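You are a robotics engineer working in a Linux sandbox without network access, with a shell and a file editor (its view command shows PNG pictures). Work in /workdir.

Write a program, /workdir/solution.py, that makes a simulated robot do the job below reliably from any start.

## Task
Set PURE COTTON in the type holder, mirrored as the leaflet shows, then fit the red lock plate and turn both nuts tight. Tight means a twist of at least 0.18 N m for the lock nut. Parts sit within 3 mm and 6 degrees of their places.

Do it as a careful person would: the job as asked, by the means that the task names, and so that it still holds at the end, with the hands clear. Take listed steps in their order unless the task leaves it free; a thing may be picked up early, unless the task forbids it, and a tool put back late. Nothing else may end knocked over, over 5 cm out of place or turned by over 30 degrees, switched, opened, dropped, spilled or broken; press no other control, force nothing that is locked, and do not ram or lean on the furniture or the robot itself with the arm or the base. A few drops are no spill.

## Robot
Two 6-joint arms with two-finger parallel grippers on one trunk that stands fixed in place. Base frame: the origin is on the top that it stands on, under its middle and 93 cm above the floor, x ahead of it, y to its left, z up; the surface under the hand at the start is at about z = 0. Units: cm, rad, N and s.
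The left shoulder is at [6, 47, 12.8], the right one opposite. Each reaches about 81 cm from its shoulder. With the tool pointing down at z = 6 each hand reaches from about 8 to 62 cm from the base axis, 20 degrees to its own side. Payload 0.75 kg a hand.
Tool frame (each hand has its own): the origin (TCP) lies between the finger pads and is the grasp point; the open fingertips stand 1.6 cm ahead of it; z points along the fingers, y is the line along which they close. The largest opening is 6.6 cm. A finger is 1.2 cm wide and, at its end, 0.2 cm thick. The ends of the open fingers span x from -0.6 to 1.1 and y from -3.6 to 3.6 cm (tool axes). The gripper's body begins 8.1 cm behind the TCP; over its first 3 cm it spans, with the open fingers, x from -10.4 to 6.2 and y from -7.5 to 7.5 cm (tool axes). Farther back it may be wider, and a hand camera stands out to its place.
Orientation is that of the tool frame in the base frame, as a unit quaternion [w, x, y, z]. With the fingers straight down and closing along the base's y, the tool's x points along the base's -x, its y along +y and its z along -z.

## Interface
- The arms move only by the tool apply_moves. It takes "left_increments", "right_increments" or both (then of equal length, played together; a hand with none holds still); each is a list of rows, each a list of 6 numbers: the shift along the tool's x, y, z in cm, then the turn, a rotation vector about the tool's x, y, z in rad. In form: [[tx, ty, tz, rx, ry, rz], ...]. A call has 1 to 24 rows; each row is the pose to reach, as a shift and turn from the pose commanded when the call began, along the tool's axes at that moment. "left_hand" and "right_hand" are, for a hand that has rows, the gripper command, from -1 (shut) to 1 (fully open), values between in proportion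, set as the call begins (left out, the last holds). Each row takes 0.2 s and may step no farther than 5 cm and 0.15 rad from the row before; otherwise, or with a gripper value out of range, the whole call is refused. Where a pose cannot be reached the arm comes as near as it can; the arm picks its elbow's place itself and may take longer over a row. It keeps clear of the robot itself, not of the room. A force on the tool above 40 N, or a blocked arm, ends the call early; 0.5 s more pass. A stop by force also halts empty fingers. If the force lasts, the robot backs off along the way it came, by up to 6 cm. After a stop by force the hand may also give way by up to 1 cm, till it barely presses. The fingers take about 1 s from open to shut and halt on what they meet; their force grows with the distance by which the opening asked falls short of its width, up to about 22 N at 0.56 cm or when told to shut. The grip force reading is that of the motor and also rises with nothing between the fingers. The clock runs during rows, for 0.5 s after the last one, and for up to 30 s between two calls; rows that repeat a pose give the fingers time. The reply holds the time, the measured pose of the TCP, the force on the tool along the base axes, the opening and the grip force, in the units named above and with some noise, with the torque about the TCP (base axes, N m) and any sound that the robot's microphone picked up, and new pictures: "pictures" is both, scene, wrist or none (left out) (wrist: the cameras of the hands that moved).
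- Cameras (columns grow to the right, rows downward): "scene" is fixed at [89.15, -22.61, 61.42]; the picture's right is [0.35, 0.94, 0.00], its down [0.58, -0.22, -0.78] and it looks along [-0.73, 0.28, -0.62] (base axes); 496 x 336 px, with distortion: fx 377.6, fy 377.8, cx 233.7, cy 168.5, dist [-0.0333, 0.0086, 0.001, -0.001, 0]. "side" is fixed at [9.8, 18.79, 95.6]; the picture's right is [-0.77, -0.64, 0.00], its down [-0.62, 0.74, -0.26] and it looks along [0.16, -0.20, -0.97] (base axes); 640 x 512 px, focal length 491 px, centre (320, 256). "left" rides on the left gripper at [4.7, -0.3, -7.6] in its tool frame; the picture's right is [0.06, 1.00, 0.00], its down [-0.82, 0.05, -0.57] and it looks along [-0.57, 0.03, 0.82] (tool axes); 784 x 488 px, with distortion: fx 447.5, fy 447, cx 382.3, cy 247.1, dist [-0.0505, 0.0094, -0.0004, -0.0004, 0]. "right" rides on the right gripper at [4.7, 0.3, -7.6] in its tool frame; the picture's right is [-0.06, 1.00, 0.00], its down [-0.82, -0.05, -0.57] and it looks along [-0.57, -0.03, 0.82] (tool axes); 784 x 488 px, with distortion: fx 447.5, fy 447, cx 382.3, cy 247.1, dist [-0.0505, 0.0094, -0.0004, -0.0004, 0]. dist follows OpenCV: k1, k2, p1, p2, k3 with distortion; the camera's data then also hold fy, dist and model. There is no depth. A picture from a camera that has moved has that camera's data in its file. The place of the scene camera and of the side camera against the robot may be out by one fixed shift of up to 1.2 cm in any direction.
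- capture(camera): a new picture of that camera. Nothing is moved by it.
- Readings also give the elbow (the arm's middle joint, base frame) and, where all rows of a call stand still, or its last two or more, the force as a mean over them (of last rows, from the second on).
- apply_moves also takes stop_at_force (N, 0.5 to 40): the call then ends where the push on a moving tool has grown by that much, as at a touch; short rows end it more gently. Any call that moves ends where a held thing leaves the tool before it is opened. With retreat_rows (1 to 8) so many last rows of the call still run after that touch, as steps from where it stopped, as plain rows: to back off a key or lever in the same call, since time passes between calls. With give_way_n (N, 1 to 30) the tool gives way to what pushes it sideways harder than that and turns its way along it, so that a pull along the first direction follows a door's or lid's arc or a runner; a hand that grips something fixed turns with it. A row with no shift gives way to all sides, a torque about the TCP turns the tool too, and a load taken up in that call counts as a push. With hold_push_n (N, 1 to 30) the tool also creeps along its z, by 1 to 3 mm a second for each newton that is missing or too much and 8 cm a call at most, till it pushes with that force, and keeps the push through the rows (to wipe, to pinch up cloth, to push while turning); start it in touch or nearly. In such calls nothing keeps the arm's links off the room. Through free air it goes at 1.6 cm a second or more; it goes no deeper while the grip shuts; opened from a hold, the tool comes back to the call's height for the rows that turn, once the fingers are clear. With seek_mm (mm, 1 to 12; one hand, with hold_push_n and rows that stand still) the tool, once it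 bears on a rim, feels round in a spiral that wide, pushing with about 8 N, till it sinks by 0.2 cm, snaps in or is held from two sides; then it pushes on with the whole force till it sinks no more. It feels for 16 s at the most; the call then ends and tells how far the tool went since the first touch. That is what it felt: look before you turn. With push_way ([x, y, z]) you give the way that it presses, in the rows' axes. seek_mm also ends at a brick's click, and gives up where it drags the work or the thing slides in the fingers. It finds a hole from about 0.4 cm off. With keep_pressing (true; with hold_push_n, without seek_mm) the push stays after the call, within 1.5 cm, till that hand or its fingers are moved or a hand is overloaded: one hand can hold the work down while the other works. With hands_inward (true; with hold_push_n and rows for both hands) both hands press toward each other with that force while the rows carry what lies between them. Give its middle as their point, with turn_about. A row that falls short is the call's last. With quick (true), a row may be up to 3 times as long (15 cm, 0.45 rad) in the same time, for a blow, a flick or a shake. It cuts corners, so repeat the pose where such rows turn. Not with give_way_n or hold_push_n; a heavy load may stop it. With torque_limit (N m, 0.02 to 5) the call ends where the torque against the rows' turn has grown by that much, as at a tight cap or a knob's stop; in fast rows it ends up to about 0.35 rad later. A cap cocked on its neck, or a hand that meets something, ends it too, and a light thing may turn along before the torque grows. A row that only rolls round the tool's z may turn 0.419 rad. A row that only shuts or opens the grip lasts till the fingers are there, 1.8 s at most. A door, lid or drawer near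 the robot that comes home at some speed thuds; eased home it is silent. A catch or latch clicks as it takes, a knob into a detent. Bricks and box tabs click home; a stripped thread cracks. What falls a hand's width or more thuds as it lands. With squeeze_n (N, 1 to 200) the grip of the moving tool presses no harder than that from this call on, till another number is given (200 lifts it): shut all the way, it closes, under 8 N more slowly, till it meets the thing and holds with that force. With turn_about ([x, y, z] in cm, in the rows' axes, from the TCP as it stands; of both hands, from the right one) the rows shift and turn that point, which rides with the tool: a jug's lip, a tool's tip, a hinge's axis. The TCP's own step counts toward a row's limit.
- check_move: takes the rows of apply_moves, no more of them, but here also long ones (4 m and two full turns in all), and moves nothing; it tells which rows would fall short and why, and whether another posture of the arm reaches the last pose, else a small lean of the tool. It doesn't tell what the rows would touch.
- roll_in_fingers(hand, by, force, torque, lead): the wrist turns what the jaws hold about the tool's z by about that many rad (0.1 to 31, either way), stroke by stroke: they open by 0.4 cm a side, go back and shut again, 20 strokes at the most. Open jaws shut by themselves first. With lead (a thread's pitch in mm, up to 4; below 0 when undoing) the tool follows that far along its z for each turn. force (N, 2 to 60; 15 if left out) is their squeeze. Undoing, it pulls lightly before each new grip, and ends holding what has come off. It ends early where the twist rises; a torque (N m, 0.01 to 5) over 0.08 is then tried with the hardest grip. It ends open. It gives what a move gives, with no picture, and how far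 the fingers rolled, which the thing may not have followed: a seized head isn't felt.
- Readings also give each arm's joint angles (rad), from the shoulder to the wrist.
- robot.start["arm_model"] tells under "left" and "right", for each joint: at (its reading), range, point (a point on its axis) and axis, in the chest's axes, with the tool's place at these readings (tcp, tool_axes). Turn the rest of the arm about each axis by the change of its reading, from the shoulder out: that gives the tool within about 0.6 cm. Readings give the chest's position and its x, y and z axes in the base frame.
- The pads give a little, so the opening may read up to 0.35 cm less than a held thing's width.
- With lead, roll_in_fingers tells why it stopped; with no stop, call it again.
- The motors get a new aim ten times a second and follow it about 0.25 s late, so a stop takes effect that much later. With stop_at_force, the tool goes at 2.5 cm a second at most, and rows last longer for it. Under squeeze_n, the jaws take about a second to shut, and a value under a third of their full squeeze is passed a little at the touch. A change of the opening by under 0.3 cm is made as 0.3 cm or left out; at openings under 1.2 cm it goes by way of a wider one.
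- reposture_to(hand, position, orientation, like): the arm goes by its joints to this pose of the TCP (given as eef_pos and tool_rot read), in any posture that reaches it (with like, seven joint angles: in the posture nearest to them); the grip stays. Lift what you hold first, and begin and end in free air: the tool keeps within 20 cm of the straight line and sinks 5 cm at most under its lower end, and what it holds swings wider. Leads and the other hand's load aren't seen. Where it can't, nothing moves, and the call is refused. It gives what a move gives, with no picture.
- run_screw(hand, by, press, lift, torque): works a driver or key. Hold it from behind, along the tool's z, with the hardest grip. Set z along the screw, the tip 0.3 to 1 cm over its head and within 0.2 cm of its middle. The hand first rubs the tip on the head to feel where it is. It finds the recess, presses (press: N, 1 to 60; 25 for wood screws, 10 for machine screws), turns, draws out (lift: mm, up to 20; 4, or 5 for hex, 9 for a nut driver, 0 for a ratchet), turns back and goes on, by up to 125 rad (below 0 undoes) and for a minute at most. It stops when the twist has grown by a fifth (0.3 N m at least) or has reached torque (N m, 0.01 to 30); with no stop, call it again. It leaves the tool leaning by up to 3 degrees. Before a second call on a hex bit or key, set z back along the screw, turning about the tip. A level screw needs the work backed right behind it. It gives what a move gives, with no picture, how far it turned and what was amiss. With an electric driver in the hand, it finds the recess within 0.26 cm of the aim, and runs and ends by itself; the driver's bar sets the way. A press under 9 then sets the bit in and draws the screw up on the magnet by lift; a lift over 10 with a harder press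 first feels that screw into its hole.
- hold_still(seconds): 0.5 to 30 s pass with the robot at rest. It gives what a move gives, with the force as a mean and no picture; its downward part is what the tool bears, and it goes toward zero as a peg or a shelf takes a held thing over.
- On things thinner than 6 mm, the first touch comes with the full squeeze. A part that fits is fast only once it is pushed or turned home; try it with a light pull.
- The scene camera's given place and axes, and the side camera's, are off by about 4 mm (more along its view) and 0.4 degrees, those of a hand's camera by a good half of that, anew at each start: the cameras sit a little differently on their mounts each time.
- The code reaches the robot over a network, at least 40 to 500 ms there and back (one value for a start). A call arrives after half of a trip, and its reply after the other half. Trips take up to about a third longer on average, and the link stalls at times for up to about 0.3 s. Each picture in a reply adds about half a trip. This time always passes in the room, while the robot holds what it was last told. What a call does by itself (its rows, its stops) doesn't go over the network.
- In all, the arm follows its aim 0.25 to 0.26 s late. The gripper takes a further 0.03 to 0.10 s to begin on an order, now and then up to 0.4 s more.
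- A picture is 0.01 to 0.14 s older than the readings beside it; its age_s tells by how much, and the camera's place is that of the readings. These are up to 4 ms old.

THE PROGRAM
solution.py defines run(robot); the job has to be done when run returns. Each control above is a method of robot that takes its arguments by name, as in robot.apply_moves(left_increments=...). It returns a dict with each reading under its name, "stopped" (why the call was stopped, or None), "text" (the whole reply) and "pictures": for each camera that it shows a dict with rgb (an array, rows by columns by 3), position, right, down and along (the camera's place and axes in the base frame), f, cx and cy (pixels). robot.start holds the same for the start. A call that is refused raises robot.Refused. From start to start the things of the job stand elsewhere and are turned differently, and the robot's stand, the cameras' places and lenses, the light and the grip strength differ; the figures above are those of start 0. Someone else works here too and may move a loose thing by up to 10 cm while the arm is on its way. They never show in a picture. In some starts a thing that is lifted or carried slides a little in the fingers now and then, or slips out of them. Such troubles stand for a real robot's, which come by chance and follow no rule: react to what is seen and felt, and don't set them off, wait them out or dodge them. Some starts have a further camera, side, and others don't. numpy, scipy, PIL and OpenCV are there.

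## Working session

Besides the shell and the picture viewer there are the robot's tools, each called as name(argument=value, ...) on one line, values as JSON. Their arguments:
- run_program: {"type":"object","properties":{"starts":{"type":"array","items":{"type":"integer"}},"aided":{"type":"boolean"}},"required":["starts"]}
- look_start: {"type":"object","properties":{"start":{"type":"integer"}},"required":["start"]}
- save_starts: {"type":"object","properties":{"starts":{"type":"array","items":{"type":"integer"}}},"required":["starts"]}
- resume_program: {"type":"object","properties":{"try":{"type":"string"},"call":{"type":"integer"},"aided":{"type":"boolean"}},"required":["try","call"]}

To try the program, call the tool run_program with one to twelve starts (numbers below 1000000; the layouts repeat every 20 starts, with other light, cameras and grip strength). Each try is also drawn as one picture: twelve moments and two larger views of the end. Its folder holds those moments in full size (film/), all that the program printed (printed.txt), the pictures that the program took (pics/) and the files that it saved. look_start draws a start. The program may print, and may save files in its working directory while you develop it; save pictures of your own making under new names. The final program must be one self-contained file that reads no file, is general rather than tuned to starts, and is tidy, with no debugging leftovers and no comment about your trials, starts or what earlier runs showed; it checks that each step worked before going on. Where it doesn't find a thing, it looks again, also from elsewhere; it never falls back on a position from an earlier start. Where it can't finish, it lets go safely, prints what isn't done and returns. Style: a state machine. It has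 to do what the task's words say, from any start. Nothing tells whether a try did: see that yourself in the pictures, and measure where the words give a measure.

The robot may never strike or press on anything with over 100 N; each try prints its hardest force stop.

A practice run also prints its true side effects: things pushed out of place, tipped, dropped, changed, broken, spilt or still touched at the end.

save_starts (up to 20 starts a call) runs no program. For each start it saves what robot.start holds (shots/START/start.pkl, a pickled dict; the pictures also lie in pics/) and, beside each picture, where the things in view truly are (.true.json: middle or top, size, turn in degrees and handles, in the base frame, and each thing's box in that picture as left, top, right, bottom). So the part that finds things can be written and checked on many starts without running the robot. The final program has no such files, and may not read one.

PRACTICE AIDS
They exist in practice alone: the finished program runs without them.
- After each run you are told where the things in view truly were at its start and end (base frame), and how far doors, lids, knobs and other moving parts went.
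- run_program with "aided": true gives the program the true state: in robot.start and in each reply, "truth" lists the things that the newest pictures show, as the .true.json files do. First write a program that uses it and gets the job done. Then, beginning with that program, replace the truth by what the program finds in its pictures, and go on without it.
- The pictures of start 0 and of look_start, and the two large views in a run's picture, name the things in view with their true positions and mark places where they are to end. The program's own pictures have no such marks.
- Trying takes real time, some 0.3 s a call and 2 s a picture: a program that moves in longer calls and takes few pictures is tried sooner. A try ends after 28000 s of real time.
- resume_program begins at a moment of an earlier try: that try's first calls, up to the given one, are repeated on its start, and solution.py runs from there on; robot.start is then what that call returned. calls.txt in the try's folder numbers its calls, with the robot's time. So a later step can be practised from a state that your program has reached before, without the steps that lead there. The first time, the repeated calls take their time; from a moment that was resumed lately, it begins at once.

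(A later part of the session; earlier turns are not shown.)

```bash
cd /workdir && cat src/a_geom.py src/b_shapes.py
```

```text
"""Set PURE COTTON in the type holder, fit the lock plate and tighten both nuts.

Lengths are in cm and angles in rad. A pose is a 4x4 matrix. The arms' readings are corrected by a
model that is fitted to pictures of the holder; every grasp and every fit is guided by the hand's camera.
"""
import collections
import itertools

import cv2
import numpy as np
from scipy.ndimage import binary_fill_holes
from scipy.spatial.transform import Rotation

X, Y, Z = np.eye(3)
DEG = np.pi / 180


# ---------------------------------------------------------------- geometry

def rot(vector):
    return cv2.Rodrigues(np.asarray(vector, float))[0]


def rotvec(matrix):
    return Rotation.from_matrix(matrix).as_rotvec()


def pose(rotation=np.eye(3), position=(0, 0, 0)):
    """One pose, or an array of poses from arrays of rotations or positions."""
    out = np.zeros(np.broadcast_shapes(np.shape(rotation)[:-2], np.shape(position)[:-1]) + (4, 4))
    out[..., :3, :3], out[..., :3, 3], out[..., 3, 3] = rotation, position, 1
    return out


def shift(x, y, z):
    return pose(position=(x, y, z))


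def flat_pose(x, y, z, yaw):
    return pose(rot(Z * yaw), (x, y, z))


def inv(T):
    return np.linalg.inv(T)


def apply(T, points):
    return np.asarray(points, float) @ T[:3, :3].T + T[:3, 3]


def carry(poses, points):
    """The points as they stand at each of an array of poses."""
    return points @ np.swapaxes(poses[..., :3, :3], -1, -2) + poses[..., None, :3, 3]


def twist_to_pose(twist):
    return pose(rot(twist[3:]), twist[:3])


def pose_to_twist(T):
    return np.r_[T[:3, 3], rotvec(T[:3, :3])]


def yaw_of(T):
    return np.arctan2(T[1, 0], T[0, 0])


def tilt_of(T):
    return np.arccos(np.clip(T[2, 2], -1, 1))


def unit(vector):
    return vector / (np.linalg.norm(vector, axis=-1, keepdims=True) + 1e-12)


def norm(vector):
    return np.linalg.norm(vector, axis=-1)


def wrap(angle, period=2 * np.pi):
    return (angle + period / 2) % period - period / 2


def angle_between(a, b):
    return np.arccos(np.clip((unit(a) * unit(b)).sum(-1), -1, 1))


def turn_between(a, b):
    """The shortest rotation that takes direction a to direction b."""
    axis = np.cross(a, b)
    return rot(unit(axis) * np.arctan2(norm(axis), np.dot(a, b)))


def corners(low, high):
    return grid(*zip(low, high))


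def grid(*steps):
    return np.array(list(itertools.product(*steps)), float)


def box_distance(points, low, high):
    """Signed distance of points from an axis-aligned box."""
    d = np.maximum(np.asarray(low) - points, points - np.asarray(high))
    return norm(np.maximum(d, 0)) + np.minimum(d.max(-1), 0)


# ---------------------------------------------------------------- the parts and the hand

class Shape:
    """Edge points with their directions, solid boxes that hide them, and upright round posts."""

    def __init__(self, lines=(), boxes=(), rings=(), posts=(), cover=None, spacing=0.25):
        self.boxes, self.posts = list(boxes), list(posts)
        self.cover = self.boxes if cover is None else cover
        points, tangents = [np.zeros((0, 3))], [np.zeros((0, 3))]
        for a, b in lines:
            a, b = np.array(a, float), np.array(b, float)
            count = max(1, int(round(norm(b - a) / spacing)))
            points.append(a + np.outer((np.arange(count) + 0.7) / (count + 0.4), b - a))
            tangents.append(np.tile(unit(b - a), (count, 1)))
        for centre, radius, count in rings:
            angles = np.arange(count) * 2 * np.pi / count
            points.append(centre + radius * np.c_[np.cos(angles), np.sin(angles), 0 * angles])
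            tangents.append(np.c_[-np.sin(angles), np.cos(angles), 0 * angles])
        self.points, self.tangents = np.vstack(points), np.vstack(tangents)

    def outline(self, eye):
        points, tangents = [self.points], [self.tangents]
        for x, y, radius, low, high in self.posts:
            to_eye = (eye - (x, y, 0)) * (1, 1, 0)
            if norm(to_eye) > 1.3 * radius:
                angle = np.arccos(radius / norm(to_eye))
                for side in (-1, 1):
                    foot = (x, y, 0) + rot(Z * side * angle) @ unit(to_eye) * radius
                    points.append(foot + np.outer(np.linspace(low, high, 6), Z))
                    tangents.append(np.tile(Z, (6, 1)))
        return np.vstack(points), np.vstack(tangents)


def box_lines(low, high):
    points = corners(low, high)
    return [(a, b) for a, b in itertools.combinations(points, 2) if (a != b).sum() == 1]


def holder_shape(whole, wall=1.96, wall_back=-8.8, outer=4.49):
    """The holder with all its edges, or only with the crosswise ones, which tell its ends apart."""
    length, width = HOLDER_SIZE / 2
    lines = [((x, -outer, wall), (x, outer, wall)) for x in (wall_back, WALL_X)]
    lines += [((RAIL_END, -1.06, z), (RAIL_END, 1.06, z)) for z in (FLOOR, RAIL)]
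    boxes = [((-length, -width, 0), (length, width, FLOOR)), ((wall_back, -outer, 0), (WALL_X, outer, wall)),
             ((WALL_X, -1.06, 0), (RAIL_END, 1.06, RAIL)),
             ((WALL_X, 3.45, 0), (RAIL_END, outer, RAIL)), ((WALL_X, -outer, 0), (RAIL_END, -3.45, RAIL))]
    for s in (1, -1):
        lines += [((s * length, -width, z), (s * length, width, z)) for z in (0, FLOOR)]
        lines += [((-length, s * width, z), (length, s * width, z)) for z in (0, FLOOR)]
        lines += [((WALL_X, s * y, z), (RAIL_END, s * y, z))
                  for y, z in ((outer, RAIL), (3.455, RAIL), (1.06, RAIL), (3.41, FLOOR), (1.1, FLOOR))]
        lines += [((RAIL_END, s * y, FLOOR), (RAIL_END, s * y, RAIL)) for y in (3.45, 1.06)]
        lines += [((RAIL_END, s * 3.45, z), (RAIL_END, s * outer, z)) for z in (FLOOR, RAIL)]
        lines += [((WALL_X, s * 1.1, FLOOR), (WALL_X, s * 3.41, FLOOR))]
    lines = [(a, b) for a, b in lines if whole or a[0] == b[0]]
    return Shape(lines, boxes, posts=[(STUD_X, s * STUD_Y, 0.285, FLOOR + 0.5, 2.9) for s in (1, -1)], spacing=0.35)


def arc(x, y, half_width, half_height, first, last):
    angles = np.linspace(first, last, 25) * DEG
    return list(zip(x + half_width * np.cos(angles), y + half_height * np.sin(angles)))


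def glyph_picture(strokes, per_cm):
    """A type's face, 3 cm square with y running down the rows: 1 on the raised strokes, 0 elsewhere."""
    picture = np.zeros((300, 300), np.uint8)
    for line in strokes:
        line = np.array(line, float)
        side = unit(np.gradient(line, axis=0))[:, ::-1] * (0.145, -0.145)
        for quad in np.stack([line[:-1] + side[:-1], line[1:] + side[1:], line[1:] - side[1:], line[:-1] - side[:-1]], 1):
            cv2.fillConvexPoly(picture, np.int32(np.round(quad * 1600 + 149.5 * 16)), 1, cv2.LINE_8, 4)
    picture[:60] = picture[240:] = 0
    return cv2.resize(picture.astype(np.float32), (3 * per_cm,) * 2, interpolation=cv2.INTER_AREA)


class Kind:
    """What is known about one sort of part. Its frame lies in the middle of its foot.

    It looks the same after a turn by `period`. The fingers may close along any of `closings`, but only
    along the first `fitting` of them to put it in its place; their tips go `depth` beyond its middle.
    """

    def __init__(self, name, size, shape, hull, closings, fitting=1, depth=0., period=2 * np.pi):
        self.name, self.size, self.shape, self.hull = name, np.array(size), shape, hull
        self.closings, self.fitting, self.depth, self.period = closings, fitting, depth, period
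        self.middle = self.size * (0, 0, 0.5)
        self.turns = [pose(rot(Z * angle)) for angle in np.arange(0, 2 * np.pi - 0.01, period)]


def block_kind(size):
    """A type whose face has not been seen."""
    low, high = np.multiply(size, (-0.5, -0.5, 0)), np.multiply(size, (0.5, 0.5, 1))
    return Kind('type', size, Shape(box_lines(low, high), [(low, high)], spacing=0.2), corners(low, high), [X, Y, Z], 0)


def type_kind(name, width, strokes, period=2 * np.pi):
    low, high = (-width / 2, -TYPE_BODY / 2, 0), (width / 2, TYPE_BODY / 2, TYPE_SHOULDER)
    lines, hull = box_lines(low, high), [corners(low, high)]
    for contour in cv2.findContours(glyph_picture(strokes, 100).astype(np.uint8), cv2.RETR_LIST, cv2.CHAIN_APPROX_NONE)[0]:
        points = (cv2.approxPolyDP(contour, 1.5, True)[:, 0] - 149.5) / 100
        points = np.c_[points, np.full(len(points), TYPE_HEIGHT)]
        lines += [(a, b) for a, b in zip(points, np.roll(points, 1, 0)) if norm(a - b) > 0.1]
        hull.append(points)
    shape = Shape(lines, [(low, high)], spacing=0.2)
    kind = Kind(name, (width, TYPE_BODY, TYPE_HEIGHT), shape, np.vstack(hull), [Y, X, Z], period=period)
    kind.glyph = glyph_picture(strokes, 40)
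    return kind


def plate_kind(half_width=2.45, half_length=4.5, height=0.9, pad=2.75):
    box = (-half_width, -half_length, 0), (half_width, half_length, height)
    lines = box_lines(*box) + [((-pad, s * 1.25, 0.85), (-pad, s * 3.25, 0.85)) for s in (1, -1)]
    holes = [((PLATE_HOLE_X, s * STUD_Y, height), 0.36, 16) for s in (1, -1)]
    return Kind('lock plate', (2 * half_width, 2 * half_length, height), Shape(lines, [box], holes), corners(*box), [X], depth=0.1)


def nut_kind(radius=1.23, height=1.3):
    boxes = [((-x, -y, 0), (x, y, height - 0.05)) for x, y in arc(0, 0, radius, radius, 0, 90)[2::4]]
    rings = [((0, 0, height - 0.06), radius, 40), ((0, 0, 0.12), radius, 28), ((0, 0, height), 0.355, 16)]
    shape = Shape([], boxes, rings, [(0, 0, radius, 0.2, height - 0.2)])
    hull = np.array([(x, y, z) for x, y in arc(0, 0, radius, radius, 0, 360) for z in (0.04, height - 0.04)])
    closings = [rot(Z * angle * DEG) @ X for angle in range(0, 180, 20)]
    return Kind('lock nut', (2.5, 2.5, height), shape, hull, closings, len(closings), 0.25, 30 * DEG)


MAT_TOP, MAT_SIZE = 1.12, np.array([33., 46.])
TYPE_BODY, TYPE_SHOULDER, TYPE_HEIGHT, PLATE_HOLE_X = 2.2, 2.12, 2.3, 0.9

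# The holder's x runs from its end wall to its studs; heights count from its underside.
FLOOR, RAIL, WALL_X, RAIL_END, ROW_Y = 1.0, 1.9, -8.0, 3.32, 2.257
STUD_X, STUD_Y, STUD_TOP = 7.2, 2.8, 3.1
HOLDER_SIZE = np.array([17.76, 9.2])
HOLDER, HOLDER_ENDS = holder_shape(True), holder_shape(False)
PLATE, NUT, BLOCK = plate_kind(), nut_kind(), block_kind((2.05, 2.05, 2.15))

# The mirrored glyphs, as the middle lines of their strokes.
TYPES = {kind.name: kind for kind in [
    type_kind('diamond', 2.1, [[(-0.355 + d, 0.36 + d), (0.355 + d, -0.36 + d)] for d in (-0.255, -0.085, 0.085, 0.255)], np.pi),
    type_kind('E', 1.6, [[(0.5, -0.9), (0.5, 0.9)], [(-0.65, 0.75), (0.5, 0.75)], [(-0.52, 0), (0.5, 0)],
                         [(-0.65, -0.75), (0.5, -0.75)]]),
    type_kind('R', 1.8, [[(0.6, -0.9), (0.6, 0.9)], [(0.6, 0.75)] + arc(-0.22, 0.365, 0.385, 0.385, 90, 270) + [(0.6, -0.02)],
                         [(0.03, -0.05), (-0.68, -1.0)]]),
    type_kind('U', 2.0, [[(-0.69, 0.9)] + arc(0, -0.15, 0.69, 0.6, 180, 360) + [(0.69, 0.9)]]),
    type_kind('P', 1.7, [[(0.55, -0.9), (0.55, 0.9)], [(0.55, 0.75)] + arc(-0.13, 0.33, 0.42, 0.42, 90, 270) + [(0.55, -0.09)]]),
    type_kind('N', 1.9, [[(-0.65, -0.9), (-0.65, 0.9)], [(0.65, -0.9), (0.65, 0.9)], [(-0.63, -0.87), (0.63, 0.87)]], np.pi),
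    type_kind('O', 2.0, [arc(0, 0, 0.73, 0.75, -10, 190), arc(0, 0, 0.73, 0.75, 170, 370)], np.pi),
    type_kind('T', 1.7, [[(-0.7, 0.75), (0.7, 0.75)], [(0, -0.9), (0, 0.75)]]),
    type_kind('C', 1.8, [arc(-0.06, 0, 0.69, 0.75, -135, 135)])]}

# Each row from the holder's end wall toward the studs, and the side of the holder that it is on.
ROWS = [(['diamond', 'E', 'R', 'U', 'P', 'diamond'], 1), (list('NOTTOC'), -1)]

# In the tool frame. A finger's y is counted outward from its pad.
TIP = np.array([0.3, 0, 1.62])
CAMERA_MOUNT = {'left': twist_to_pose([4.7, -0.3, -7.6, -0.4902, -0.4608, 1.4595]),
                'right': twist_to_pose([4.7, 0.3, -7.6, -0.4685, -0.4977, 1.5744])}
FINGER_EDGES = np.array([[(0.88, 0.31, 1.38), (1.42, 1.43, -1.3)], [(0.55, 0, 1.63), (-0.05, 0, 1.57)],
                         [(-0.34, 0.04, 1.05), (-2.12, 0.52, -4)]])
FINGER_SOLIDS = [np.array([(0.85, 0, 1.65), (0.85, 0.25, 1.6), (-0.22, 0, 1.6), (1.88, 2.35, -3.5), (1.9, 0.25, -3.5),
                           (-2.3, 0.55, -4.6), (-2.3, 3, -4.6), (1.5, 0.4, -5.5)]),
                 corners((0, 0.7, -6), (2.2, 3.7, -4.05))]
# Points on the fingers, and on the side of the hand's body that faces the work.
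FINGER_POINTS = np.array([np.add(tip, t * np.subtract(root, tip)) for t in (0, 0.1, 0.22, 0.4, 0.6, 0.8, 1) for tip, root in [
    ((0.85, 0, 1.62), (1.9, 0.25, -3.5)), ((0.85, 0.25, 1.62), (1.9, 2.35, -3.5)),
    ((-0.25, 0, 1.62), (-2.1, 0.5, -3.5)), ((-0.25, 0.25, 1.62), (-2.1, 2.5, -3.5))]])
BODY_POINTS = np.vstack([grid((-2.2, 0, 2.2), (-5.5, -2.8, 2.8, 5.5), [-4.2]), grid((-2, 2), np.linspace(-7.5, 7.5, 7), [-7.1]),
                         grid((4.4, 6.4), (-1.5, 1.5), [-7]), grid((-10.4,), (-2.5, 0, 2.5), (-9.5, -13)),
                         grid((-7.6,), (-2.5, 0, 2.5), [-8.7]), grid((-4.8,), (-2.5, 0, 2.5), [-7.9]),
                         grid((-4, 4), (-4, 4), (-12, -20))])


def on_fingers(points, gap):
    """Points of one finger as they stand on both at this opening."""
    return [(np.asarray(points) + (0, gap / 2, 0)) * (1, side, 1) for side in (1, -1)]
```

```bash
cd /workdir && cat src/c_vision.py
```

```text
# ---------------------------------------------------------------- pictures and edge fitting

class View:
    """One undistorted picture. `pose` is the camera's (axes: right, down, along) in the base frame."""

    def __init__(self, picture):
        self.K = np.array([[picture['f'], 0, picture['cx']], [0, picture.get('fy', picture['f']), picture['cy']], [0, 0, 1.]])
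        self.focal = np.array([self.K[0, 0], self.K[1, 1]])
        self.rgb = cv2.undistort(np.ascontiguousarray(picture['rgb']), self.K, np.array(picture.get('dist', np.zeros(5)), float))
        self.size = np.array(self.rgb.shape[1::-1])
        u, _, vt = np.linalg.svd(np.c_[picture['right'], picture['down'], picture['along']])
        self.pose = pose(u @ vt, picture['position'])
        self.tone = np.sqrt(self.rgb.astype(np.float32) + 12)
        self.clear = np.zeros(self.rgb.shape[:2], bool)
        self.clear[4:-4, 4:-4] = True
        self._strength = None
        self.sort_colours()

    def sort_colours(self):
        """Masks of the green mat, of brass and of the red plate; the mat sets the white balance.

        `warm` also takes in brass that glints, but the table too.
        """
        r, g, b = cv2.split(cv2.GaussianBlur(self.rgb.astype(np.float32), (0, 0), 0.8) + 4)
        green = (g > 1.1 * r) & (g > 1.03 * b)
        if green.sum() > 2000:
            r, b = r * 0.72 / np.median(r[green] / g[green]), b * 0.78 / np.median(b[green] / g[green])
        self.grey = (r + g + b) / 3
        self.green = (g > 1.19 * r) & (g > 1.08 * b)
        self.red = (r > 1.9 * g) & (r > 1.9 * b)
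        self.warm = (r > 1.16 * b + 2) & (r > 0.87 * g) & (g > 0.58 * r)
        self.brass = self.warm & (b < 0.77 * g - 5)

    def pixels(self, in_camera):
        return in_camera[..., :2] / np.maximum(in_camera[..., 2:], 0.3) * self.focal + self.K[:2, 2]

    def project(self, points):
        return self.pixels(apply(inv(self.pose), points))

    def on_plane(self, pixels, z):
        rays = (np.atleast_2d(pixels) - self.K[:2, 2]) / self.focal
        rays = np.c_[rays, np.ones(len(rays))] @ self.pose[:3, :3].T
        return self.pose[:3, 3] + rays * ((z - self.pose[2, 3]) / np.minimum(rays[:, 2:], -1e-3))

    def ground(self, z):
        """For each pixel, the point that it shows on the level z."""
        pixels = np.stack(np.meshgrid(*map(np.arange, self.size)), -1)
        return self.on_plane(pixels.reshape(-1, 2), z).reshape(*self.clear.shape, 3)

    def sample(self, image, pixels):
        grid = np.asarray(pixels, np.float32).reshape(-1, pixels.shape[-2], 2)
        out = cv2.remap(image, grid, None, cv2.INTER_LINEAR, borderMode=cv2.BORDER_REPLICATE)
        return out.reshape(pixels.shape[:-1] + image.shape[2:])

    def sees(self, pixels):
        at = np.clip(np.round(pixels), 0, self.size - 1).astype(int)
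        return self.clear[at[..., 1], at[..., 0]]

    def scale(self, point):
        """Pixels per cm at a point."""
        return self.focal[0] / max(apply(inv(self.pose), point)[2], 1)

    def shadow(self, points, margin=0):
        """The part of the picture that a convex thing with these corners fills, widened by some pixels."""
        mask = np.zeros(self.clear.shape, np.uint8)
        hull = cv2.convexHull(np.round(np.clip(self.project(points), -5000, 5000)).astype(np.int32))
        cv2.fillConvexPoly(mask, hull, 1)
        if margin >= 1:
            cv2.polylines(mask, [hull], True, 1, 2 * int(margin))
        return mask > 0

    def rectify(self, image, T, xs, ys):
        """The image as it lies on the xy plane of T (rows go with y), and where that plane is in sight."""
        pixels = self.project(apply(T, np.stack(np.meshgrid(xs, ys, [0.]), -1)[:, :, 0]))
        return self.sample(image.astype(np.float32), pixels), self.sees(pixels)

    def edge_maps(self):
        """Half-size maps of how much like an edge each spot is, for eight directions of the edge's normal."""
        if self._strength is None:
            small = cv2.pyrDown(self.tone)
            gx, gy = cv2.Sobel(small, cv2.CV_32F, 1, 0) / 8, cv2.Sobel(small, cv2.CV_32F, 0, 1) / 8
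            maps = []
            for angle in np.arange(8) * np.pi / 8:
                c, s = np.float32(np.cos(angle)), np.float32(np.sin(angle))
                g = np.maximum(norm(gx * c + gy * s) - 0.7 * norm(gy * c - gx * s), 0)
                maps.append(cv2.GaussianBlur(cv2.dilate(g / (g + 0.35), np.ones((2, 2))), (0, 0), 1.2))
            self._strength = np.array(maps)
        return self._strength

    def find_edges(self, pixels, normals, reach):
        """Offset along each normal to the likeliest edge within reach, and that edge's strength."""
        steps = np.arange(-reach - 1.5, reach + 1.51, 0.5)
        line = pixels[:, None] + steps[:, None] * normals[:, None]
        side = np.c_[-normals[:, 1], normals[:, 0]][:, None]
        profile = sum(self.sample(self.tone, line + k * side) for k in (-1.5, 0, 1.5)) / 3
        slope = norm(profile[:, 4:] - profile[:, :-4])
        steps = steps[3:-3]
        before, here, after = slope[:, :-2], slope[:, 1:-1], slope[:, 2:]
        peaks = here * ((here >= after) & (here > before))
        best = (np.sqrt(peaks) * np.exp(-0.5 * (steps / (0.8 * reach)) ** 2)).argmax(1)
        at = np.arange(len(best)), best
        fine = 0.25 * (before[at] - after[at]) / np.minimum(before[at] - 2 * here[at] + after[at], -1e-6)
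        return steps[best] + np.clip(fine, -0.5, 0.5), peaks[at]


class Body:
    """A shape at a pose, with how far (shift and turn along its own axes) a fit may move it.

    The pose is in the base frame, or in the camera's frame if the body is held.
    """

    def __init__(self, shape, T, spread=None, held=False):
        self.shape, self.pose, self.held = shape, T.copy(), held
        self.spread = np.maximum(np.zeros(6) if spread is None else spread, 1e-5)
        self.score, self.count, self.error = 0., 0, np.zeros(6)

    def in_camera(self, camera):
        return self.pose if self.held else inv(camera) @ self.pose


def blocked(eye, points, boxes):
    rays = points - eye
    rays = np.where(abs(rays) < 1e-9, 1e-9, rays)
    out = np.zeros(len(points), bool)
    for low, high in boxes:
        a, b = (np.add(low, 0.015) - eye) / rays, (np.subtract(high, 0.015) - eye) / rays
        out |= np.maximum(np.minimum(a, b).max(1), 0) < np.minimum(np.maximum(a, b).min(1), 1)
    return out


def visible_edges(view, camera, body, others):
    """The body's edge points that the camera can see: own coordinates, pixels and picture normals."""
    T = body.in_camera(camera)
    eye = inv(T)[:3, 3]
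    points, tangents = body.shape.outline(eye)
    seen = apply(T, points)
    pixels = view.pixels(seen)
    along = view.pixels(seen + 0.01 * tangents @ T[:3, :3].T) - pixels
    good = (seen[:, 2] > 2) & view.sees(pixels) & (norm(along) * seen[:, 2] > 0.002 * view.focal[0])
    good &= ~blocked(eye, points, body.shape.boxes)
    for other in others:
        if other is not body and good.any():
            back = inv(other.in_camera(camera))
            good[good] = ~blocked(back[:3, 3], apply(back, seen[good]), other.shape.cover)
    along = unit(along[good])
    return points[good], pixels[good], np.c_[along[:, 1], -along[:, 0]]


def fit(view, bodies, reaches=(6, 4, 3, 2), cover=(), doubt=None, start=None):
    """Move the bodies so that their edges lie on the picture's; sets each one's pose, score and error.

    With `doubt`, the covariance of the view's pose, the camera moves too, beginning at `start`.
    Returns the camera's pose and the information matrix of that pose which the picture gave.
    """
    camera = view.pose if start is None else start
    prior = np.diag(np.concatenate([np.full(6, 1e-5)] + [b.spread for b in bodies]) ** -2.)
    if doubt is not None:
        prior[:6, :6] = np.linalg.inv(doubt)
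    moved = np.r_[pose_to_twist(inv(view.pose) @ camera), np.zeros(6 * len(bodies))]
    info = np.zeros_like(prior)
    everything = list(bodies) + list(cover)
    for reach in reaches:
        matches = []
        for body in bodies:
            points, pixels, normals = visible_edges(view, camera, body, everything)
            body.count = len(points)
            offset, strength = view.find_edges(pixels, normals, reach) if len(points) else (np.zeros(0), np.zeros(0))
            weight = np.clip((strength - 0.2) / 0.5, 0, 1)
            matches.append((points, pixels + offset[:, None] * normals, normals, weight))
        for _ in range(3):
            info[:] = 0
            pull = np.zeros(len(prior))
            for k, (body, (points, targets, normals, weight)) in enumerate(zip(bodies, matches)):
                T = body.in_camera(camera)
                seen = apply(T, points)
                miss = ((view.pixels(seen) - targets) * normals).sum(1)
                slope = normals * view.focal / seen[:, 2:]
                slope = np.c_[slope, -(slope * seen[:, :2]).sum(1) / seen[:, 2]]
                own = slope @ T[:3, :3]
                J = np.c_[-slope, -np.cross(seen, slope), own, np.cross(points, own)]
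                if body.held:
                    J[:, :6] = 0
                scale = max(0.6, reach / 4)
                w = weight / (1 + (miss / scale) ** 2) / (3 * scale) ** 2
                at = np.r_[:6, 6 * k + 6:6 * k + 12]
                info[np.ix_(at, at)] += J.T @ (J * w[:, None])
                pull[at] += J.T @ (w * miss)
                body.score = float((weight * np.exp(-0.5 * (miss / 1.1) ** 2)).sum() / max(len(points), 8))
            step = -np.linalg.solve(info + prior, pull + prior @ moved)
            moved += step
            camera = camera @ twist_to_pose(step[:6])
            for k, body in enumerate(bodies):
                body.pose = body.pose @ twist_to_pose(step[6 * k + 6:6 * k + 12])
    covariance = np.linalg.inv(info + prior)
    for k, body in enumerate(bodies):
        body.error = np.sqrt(np.diag(covariance))[6 * k + 6:6 * k + 12]
    return camera, np.linalg.inv(covariance[:6, :6]) - prior[:6, :6]


def best_shifts(view, pixels, normals, reach, rolls=(0,), keep=3):
    """The rolls (about the picture's centre) and shifts that put most of these edge points on edges."""
    maps = view.edge_maps()
    steps = np.arange(-(reach // 3), reach // 3 + 1) * 3.
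    grid = np.stack(np.meshgrid(steps, steps), -1).reshape(-1, 2)
    found = []
    for roll in rolls:
        turn = rot(Z * roll)[:2, :2]
        bins = np.round((np.arctan2(normals[:, 1], normals[:, 0]) + roll) / (np.pi / 8)).astype(int) % 8
        moved = (pixels - view.K[:2, 2]) @ turn.T + view.K[:2, 2] + grid[:, None]
        at = np.clip(np.round(moved / 2), 0, np.array(maps.shape[:0:-1]) - 1).astype(int)
        score = np.where(view.sees(moved), maps[bins, at[..., 1], at[..., 0]], 0.15).mean(1)
        table = score.reshape(len(steps), -1).astype(np.float32)
        for i in np.flatnonzero(table == cv2.dilate(table, np.ones((3, 3)))):
            found.append((score[i], roll, grid[i]))
    return sorted(found, key=lambda f: -f[0])[:keep]


def camera_guesses(view, bodies, reach, rolls=(0,), keep=3, cover=()):
    """Camera poses, turned a little from the view's, under which the bodies' edges meet the picture's."""
    edges = [visible_edges(view, view.pose, body, list(bodies) + list(cover)) for body in bodies]
    pixels, normals = np.vstack([e[1] for e in edges]), np.vstack([e[2] for e in edges])
    if len(pixels) < 8:
        return [view.pose]
    every = max(1, len(pixels) // 200)
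    middle = pixels.mean(0) - view.K[:2, 2]
    out = []
    for _, roll, by in best_shifts(view, pixels[::every], normals[::every], reach, rolls, keep):
        rolled = rot(Z * roll)[:2, :2] @ middle
        turn = turn_between(unit(np.r_[rolled / view.focal, 1]), unit(np.r_[(rolled + by) / view.focal, 1]))
        out.append(view.pose @ pose((turn @ rot(Z * roll)).T))
    return out
```

```bash
cd /workdir && cat src/d_find.py
```

```text
# ---------------------------------------------------------------- finding things in pictures

class Part:
    """A loose part. It is not `sure` while only a patch of its colour has been seen."""

    def __init__(self, kind, T, sure=True, distance=0.):
        self.kind, self.pose, self.sure, self.distance = kind, T, sure, distance

    @property
    def centre(self):
        return apply(self.pose, self.kind.middle)

    @property
    def hull(self):
        return apply(self.pose, self.kind.hull)

    @property
    def upright(self):
        return self.sure and self.kind.fitting > 0 and tilt_of(self.pose) < 6 * DEG


GROUND = np.arange(0, 70, 0.25), np.arange(-42, 42, 0.25)
GROUND_POINTS = np.stack(np.meshgrid(*GROUND, [0.]), -1)[:, :, 0]


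def beyond_mat(mat, points):
    """How far points lie outside the mat's edge; negative on the mat."""
    return box_distance(apply(inv(mat), points)[..., :2], -MAT_SIZE / 2, MAT_SIZE / 2)


def best_rectangle(evidence, size, yaws, z):
    """The rectangle on the ground with most evidence inside and least around it: (score, pose)."""
    steps = np.arange(-int(2 * norm(size)) - 6, int(2 * norm(size)) + 7) / 4
    spots = np.stack(np.meshgrid(steps, steps), -1)
    best = -1, None
    for yaw in yaws:
        outside = box_distance(spots @ rot(Z * yaw)[:2, :2], -size / 2, size / 2)
        kernel = np.clip(-4 * outside, -1, 1) * (outside < 1.5)
        score = cv2.filter2D(evidence.astype(np.float32), -1, kernel / abs(kernel).sum(), borderType=cv2.BORDER_CONSTANT)
        at = np.unravel_index(score.argmax(), score.shape)
        if score[at] > best[0]:
            best = score[at], flat_pose(*GROUND_POINTS[at][:2], z, yaw)
    return best


def find_mat(views):
    green, seen = np.moveaxis([view.rectify(view.green, shift(0, 0, MAT_TOP), *GROUND) for view in views], 1, 0)
    share = (green * seen).sum(0) / np.maximum(seen.sum(0), 1)
    evidence = (np.minimum(3 * share, 1.5) - 0.5) * seen.any(0)
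    score, mat = best_rectangle(evidence, MAT_SIZE, np.arange(-12, 13) * DEG, 0)
    return mat if score > 0.25 else None


def find_holder(view, mat):
    """The holder's rough pose, which may be half a turn out, as the grey rectangle on the mat."""
    evidence = np.where(view.green, -1., np.where(view.brass | view.red, 0.4, 1))
    evidence, seen = view.rectify(evidence, shift(0, 0, MAT_TOP + FLOOR), *GROUND)
    on_mat = np.clip(-beyond_mat(mat, GROUND_POINTS) / 2, 0, 1)
    evidence = np.where(evidence > 0, evidence * on_mat, 2 * evidence) * seen
    score, holder = best_rectangle(evidence, HOLDER_SIZE + 0.6, np.arange(0, 180, 3) * DEG, MAT_TOP)
    return holder if score > 0.3 else None


class Glyphs:
    """Every type's face in every turn, to be matched with pictures of a plane at ten pixels a cm."""
    HALF = 13

    def __init__(self):
        steps = np.arange(-self.HALF, self.HALF + 1) / 10
        spots = np.stack(np.meshgrid(steps, steps), -1)
        self.entries = [(kind, yaw) for kind in TYPES.values() for yaw in np.arange(0, kind.period - 0.01, 7.5 * DEG)]
        masks, faces = [], []
        for kind, yaw in self.entries:
            own = spots @ rot(Z * yaw)[:2, :2]
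            mask = (abs(own) < kind.size[:2] / 2 - 0.05).all(-1)
            face = cv2.remap(cv2.GaussianBlur(kind.glyph, (0, 0), 2.5), np.float32(own * 40 + 59.5), None, cv2.INTER_LINEAR)
            masks.append(mask.ravel() / np.sqrt(mask.sum()))
            faces.append(unit(((face - face[mask].mean()) * mask).ravel()))
        self.masks, self.faces = np.float32(masks).T, np.float32(faces).T

    def read(self, view, plane, half_extent):
        """Faces that lie in the plane this near to its origin, best first: (score, kind, the type's pose)."""
        xs, ys = (np.arange(-count, count + 1) / 10 for count in np.int32(np.multiply(half_extent, 10)) + self.HALF)
        grey = cv2.GaussianBlur(view.grey, (0, 0), view.scale(plane[:3, 3]) / 30)
        (grey, seen), (brass, _) = (view.rectify(image, plane, xs, ys) for image in (grey, view.warm))
        whole = cv2.erode(np.uint8(seen), cv2.getStructuringElement(cv2.MORPH_ELLIPSE, (19, 19))) > 0
        spots = np.argwhere(((cv2.blur(brass, (13, 13)) > 0.85) & whole)[self.HALF:-self.HALF, self.HALF:-self.HALF])
        if not len(spots):
            return []
        windows = np.lib.stride_tricks.sliding_window_view(grey - grey.mean(), (2 * self.HALF + 1,) * 2)
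        patches = windows[spots[:, 0], spots[:, 1]].reshape(len(spots), -1)
        contrast = patches ** 2 @ np.float32(self.masks > 0) - (patches @ self.masks) ** 2
        scores = patches @ self.faces / np.sqrt(np.maximum(contrast, 0) + 3000)
        best, found = scores.max(1), []
        while best.max() > 0.55:
            at = best.argmax()
            kind, yaw = self.entries[scores[at].argmax()]
            row, column = spots[at] + self.HALF
            found.append((best[at], kind, plane @ flat_pose(xs[column], ys[row], -TYPE_HEIGHT, yaw)))
            best[norm(spots - spots[at]) < 15] = 0
        return found


GLYPHS = Glyphs()
ON_LEVEL = np.array([0.4, 0.4, 0.1, 0.01, 0.01, 0.12])


def fitted(view, kind, T, spread=ON_LEVEL, reaches=(6, 4, 3, 2), cover=()):
    body = Body(kind.shape, T, spread)
    fit(view, [body], reaches, cover)
    return body


def filled(view, kind, T):
    """How much of the part's silhouette has its colour; nothing if too little of it is in sight."""
    shadow = view.shadow(apply(T, kind.hull))
    seen = shadow & view.clear
    return (view.red if kind is PLATE else view.warm)[seen].mean() if seen.sum() > 0.75 * shadow.sum() else 0


def patches_of(view, mask):
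    """The connected patches of a mask."""
    mask = cv2.morphologyEx(np.uint8(mask & view.clear), cv2.MORPH_OPEN, np.ones((3, 3)))
    count, labels, stats, _ = cv2.connectedComponentsWithStats(cv2.morphologyEx(mask, cv2.MORPH_CLOSE, np.ones((5, 5))))
    return [labels == k for k in range(1, count) if stats[k, cv2.CC_STAT_AREA] > 200]


def lumps_of(view, patch):
    """The middle pixels of those parts of a patch that are wide enough to be a type or a nut."""
    solid = np.uint8(binary_fill_holes(patch))
    scale = view.scale(view.on_plane(np.argwhere(patch).mean(0)[::-1], MAT_TOP + 1)[0])
    width = cv2.GaussianBlur(cv2.distanceTransform(solid, cv2.DIST_L2, 5), (0, 0), 0.3 * scale) / scale
    while width.max() > 0.42:
        row, column = np.unravel_index(width.argmax(), width.shape)
        yield np.array([column, row], float)
        cv2.circle(width, (int(column), int(row)), int(2.3 * scale), 0, -1)


def resting_point(view, pixel, mat, height):
    """The point that a pixel shows, taking it to be this high over the mat or the table."""
    point = view.on_plane(pixel, MAT_TOP + height)[0]
    return point if beyond_mat(mat, point) < 0 else view.on_plane(pixel, height)[0]


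def find_types(view, mat, patch):
    """The types in a patch that stand on the mat."""
    footprint = view.on_plane(np.argwhere(patch)[::5, ::-1], MAT_TOP + TYPE_HEIGHT)
    low, high = footprint.min(0), footprint.max(0)
    for _, kind, T in GLYPHS.read(view, shift(*(low + high) / 2), np.clip((high - low)[:2] / 2 - 0.4, 0.2, 6)):
        if beyond_mat(mat, T[:3, 3]) < 0.8:
            alike = {'diamond': (0, 90), 'O': range(0, 180, 15)}.get(kind.name, [0])
            body = max((fitted(view, kind, T @ pose(rot(Z * turn * DEG)), reaches=(3, 2, 2)) for turn in alike), key=lambda b: b.score)
            if body.score > 0.5 and filled(view, kind, body.pose) > 0.85:
                yield Part(kind, body.pose)


def find_flat(view, mat, kind, patch, middle):
    """The nut or the plate if that, lying flat on the mat, is what the patch shows there."""
    point = view.on_plane(middle, MAT_TOP + kind.middle[2])[0]
    starts = [shift(*point - kind.middle)]
    if kind is PLATE:
        _, sides, angle = cv2.minAreaRect(np.float32(view.on_plane(np.argwhere(patch)[::3, ::-1], point[2])[:, :2]))
        yaw = angle * DEG + (sides[0] > sides[1]) * np.pi / 2
        starts = [starts[0] @ pose(rot(Z * (yaw + turn))) for turn in (0, np.pi)]
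    spread = ON_LEVEL * (1, 1, 1, 1, 1, kind is PLATE)
    body = max((fitted(view, kind, T, spread, (10, 6, 3, 2)) for T in starts), key=lambda b: b.score)
    if body.score > 0.62 and filled(view, kind, body.pose) > 0.85 and beyond_mat(mat, body.pose[:3, 3]) < -0.4:
        return Part(kind, body.pose)


def uncovered(view, parts):
    """The pixels that none of these parts fills."""
    free = np.ones(view.clear.shape, bool)
    for part in parts:
        free &= ~view.shadow(part.hull, 1 + 0.22 * view.scale(part.centre))
    return free


def find_parts(view, mat, known):
    """The parts in the picture besides the known ones; what does not lie as usual comes back unsure."""
    def unsure(kind, pixel):
        return Part(kind, shift(*resting_point(view, pixel, mat, kind.middle[2]) - kind.middle), sure=False)

    ground = apply(inv(mat), view.ground(MAT_TOP))[..., :2]
    free = uncovered(view, known) & (ground > -MAT_SIZE / 2 - (12, 8)).all(-1) & (ground < MAT_SIZE / 2 + (4.6, 12)).all(-1)
    brass = free & (view.brass | view.warm & (abs(ground) < MAT_SIZE / 2 - 0.9).all(-1))
    found = [part for patch in patches_of(view, brass) for part in find_types(view, mat, patch)]
    for patch in patches_of(view, brass & uncovered(view, found)):
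        for middle in lumps_of(view, patch):
            found.append(find_flat(view, mat, NUT, patch, middle) or unsure(BLOCK, middle))
    for patch in patches_of(view, free & view.red):
        middle = np.argwhere(patch).mean(0)[::-1]
        if patch.sum() > 12 * view.scale(view.on_plane(middle, MAT_TOP)[0]) ** 2:
            found.append(find_flat(view, mat, PLATE, patch, middle) or unsure(PLATE, middle))
    for part in found:
        part.distance = norm(part.centre - view.pose[:3, 3])
    return found


def apart(view, one, other):
    """How far apart two sightings are across the line of sight; a plate's middle is less certain."""
    if (one.kind is PLATE) != (other.kind is PLATE):
        return np.inf
    return norm(view.project(one.centre) - view.project(other.centre)) / view.scale(one.centre) / (3 if one.kind is PLATE else 1)


def levelled(part, within=9 * DEG):
    """The part with the axis that is nearly upright made quite upright, if it has one."""
    axes = np.vstack([part.pose[:3, :3].T, -part.pose[:3, :3].T])
    up = axes[axes[:, 2].argmax()]
    if up[2] > np.cos(within):
        part.pose = pose(turn_between(up, Z) @ part.pose[:3, :3], part.centre) @ shift(*-part.kind.middle)
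    return part


def read_block(block, views, outward):
    """The type that a block is, if a view shows its face, and whether it is clear which side that is.

    Else it stays a block, whose face is taken to be the side that was least seen to be plain.
    """
    faces, guesses, steps = [], [], np.linspace(-0.6, 0.6, 13)
    for k, sign in itertools.product(range(3), (1, -1)):
        normal, along = sign * np.eye(3)[k], np.eye(3)[k - 1]
        size = np.roll(block.kind.size, 1 - k)[[0, 2, 1]]
        plane = block.pose @ pose(np.c_[along, np.cross(normal, along), normal], block.kind.middle + normal * size[2] / 2)
        contrasts = []
        for view in views:
            grey, seen = view.rectify(view.grey, plane, steps, steps)
            if angle_between(plane[:3, 2], view.pose[:3, 3] - plane[:3, 3]) < 74 * DEG and seen.all():
                contrasts.append(np.ptp(np.log(np.percentile(grey, (12, 88)) + 10)))
                for score, kind, T in GLYPHS.read(view, plane @ shift(0, 0, 0.08), (0.4, 0.4))[:1]:
                    askew = wrap(yaw_of(inv(plane) @ T), np.pi / 2)
                    if score > 0.68 and abs(askew) < 17 * DEG and contrasts[-1] > 0.3:
                        faces.append((score, Part(kind, T @ pose(rot(-Z * askew)))))
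        unplain = min(contrasts, default=0.55 if plane[2, 2] > -0.8 else 0.42)
        likely = min(unplain, 0.7) * (1 if size[2] > 1.8 else 0.6) + 0.02 * plane[:3, 2] @ outward
        guesses.append((likely, Part(block_kind(size), plane @ shift(0, 0, -size[2]))))
    ranked = sorted(faces or guesses, key=lambda option: -option[0])
    return ranked[0][1], bool(faces) or ranked[0][0] > ranked[1][0] + 0.07


def attitudes(most_tilt, yaws):
    """Rotations that tilt a part by up to so many degrees in all directions, in each of these yaws."""
    tilts = [rot(Z * way) @ X * tilt * DEG for tilt in range(0, most_tilt + 1, 11)
             for way in np.linspace(0, 2 * np.pi, int(33 * np.sin(tilt * DEG)) + 1, endpoint=False)]
    return [rot(tilt) @ rot(Z * yaw * DEG) for tilt in tilts for yaw in yaws]


def meeting_point(views, pixels, weights):
    """The point nearest to the lines of sight through these pixels."""
    eyes = np.array([view.pose[:3, 3] for view in views])
    rays = unit(np.array([view.on_plane(pixel, 0)[0] for view, pixel in zip(views, pixels)]) - eyes)
    across = (np.eye(3) - rays[:, :, None] * rays[:, None]) * np.reshape(weights, (-1, 1, 1))
    return np.linalg.lstsq(across.sum(0), np.einsum('nij,nj->i', across, eyes), rcond=None)[0]


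def fit_in_all(views, part, rounds):
    """Move a part till it agrees with pictures from different sides; returns how well it does."""
    kind = part.kind
    for spread, reaches in [((0.25, 0.1), (7, 5, 3))] * rounds + [((0.1, 0.012), (4, 2))]:
        bodies = [fitted(view, kind, part.pose, np.repeat(spread, 3), reaches) for view in views]
        weights = [body.score ** 4 + 1e-3 for body in bodies]
        centre = meeting_point(views, [view.project(apply(body.pose, kind.middle)) for view, body in zip(views, bodies)], weights)
        turn = np.average([rotvec(body.pose[:3, :3] @ part.pose[:3, :3].T) for body in bodies], 0, weights)
        part.pose = pose(rot(turn) @ part.pose[:3, :3], centre) @ shift(*-kind.middle)
    scores = sorted(body.score * filled(view, kind, body.pose) for view, body in zip(views, bodies))
    return np.mean(scores[len(views) > 2:])


def likely_poses(views, kind, point):
    """The attitudes and places near a point in which a part's edges best meet those of the pictures."""
    options = []
    for R in {BLOCK: attitudes(55, range(0, 90, 10)), NUT: attitudes(88, [0]), PLATE: attitudes(33, range(0, 180, 6))}[kind]:
        body = Body(kind.shape, pose(R, point) @ shift(*-kind.middle))
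        edges = [visible_edges(view, view.pose, body, [])[1:] for view in views]
        if min(len(pixels) for pixels, _ in edges) > 20:
            best = [best_shifts(view, pixels[::2], normals[::2], int((1.6 if kind is PLATE else 1.1) * view.scale(point)), keep=1)[0]
                    for view, (pixels, normals) in zip(views, edges)]
            scores = np.array([score for score, _, _ in best])
            centre = meeting_point(views, [view.project(point) + by for view, (_, _, by) in zip(views, best)], scores ** 4 + 1e-4)
            options.append((scores.sum(), Part(kind, pose(R, centre) @ shift(*-kind.middle))))
    parts = [part for _, part in sorted(options, key=lambda option: -option[0])]
    return parts[:8] + [part for part in parts[8:] if tilt_of(part.pose) < DEG][:3]


def identify(views, vague, point):
    """The part, lying in any way near a point, that pictures from different sides show best: (score, part)."""
    def best_of(parts, rounds):
        return max(((fit_in_all(views, part, rounds), part) for part in parts), key=lambda option: option[0], default=(0, None))

    options = []
    for kind in [PLATE] if vague is PLATE else [BLOCK, NUT]:
        score, part = best_of(likely_poses(views, kind, point), 2)
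        if part and kind is BLOCK:
            middle = part.pose @ shift(*kind.middle)
            kinds = [block_kind(np.roll((width, 2.16, 2.16), k)) for width in (1.65, 1.85, 2.05) for k in range(3)]
            score, part = best_of([Part(kind, middle @ shift(*-kind.middle)) for kind in kinds], 2)
        elif part:
            flips = [part.pose @ pose(rot(axis * np.pi), kind.middle) @ shift(*-kind.middle) for axis in (0 * X, X, Y, Z)]
            score, part = best_of([Part(kind, T) for T in flips if T[2, 2] >= 0], 1)
        options.append((score, part))
    return max(options, key=lambda option: option[0])


def searched(view, part, spread, reach, cover):
    """The best fit of a part that may have been shifted over its level by some pixels."""
    bodies = []
    for camera in [view.pose] + camera_guesses(view, [Body(part.kind.shape, part.pose)], reach, cover=cover):
        moved = apply(view.pose @ inv(camera), part.centre)
        start = shift(*view.on_plane(view.project(moved), part.centre[2])[0] - part.centre) @ part.pose
        bodies.append(fitted(view, part.kind, start, spread, cover=cover))
    return max(bodies, key=lambda body: body.score)
```

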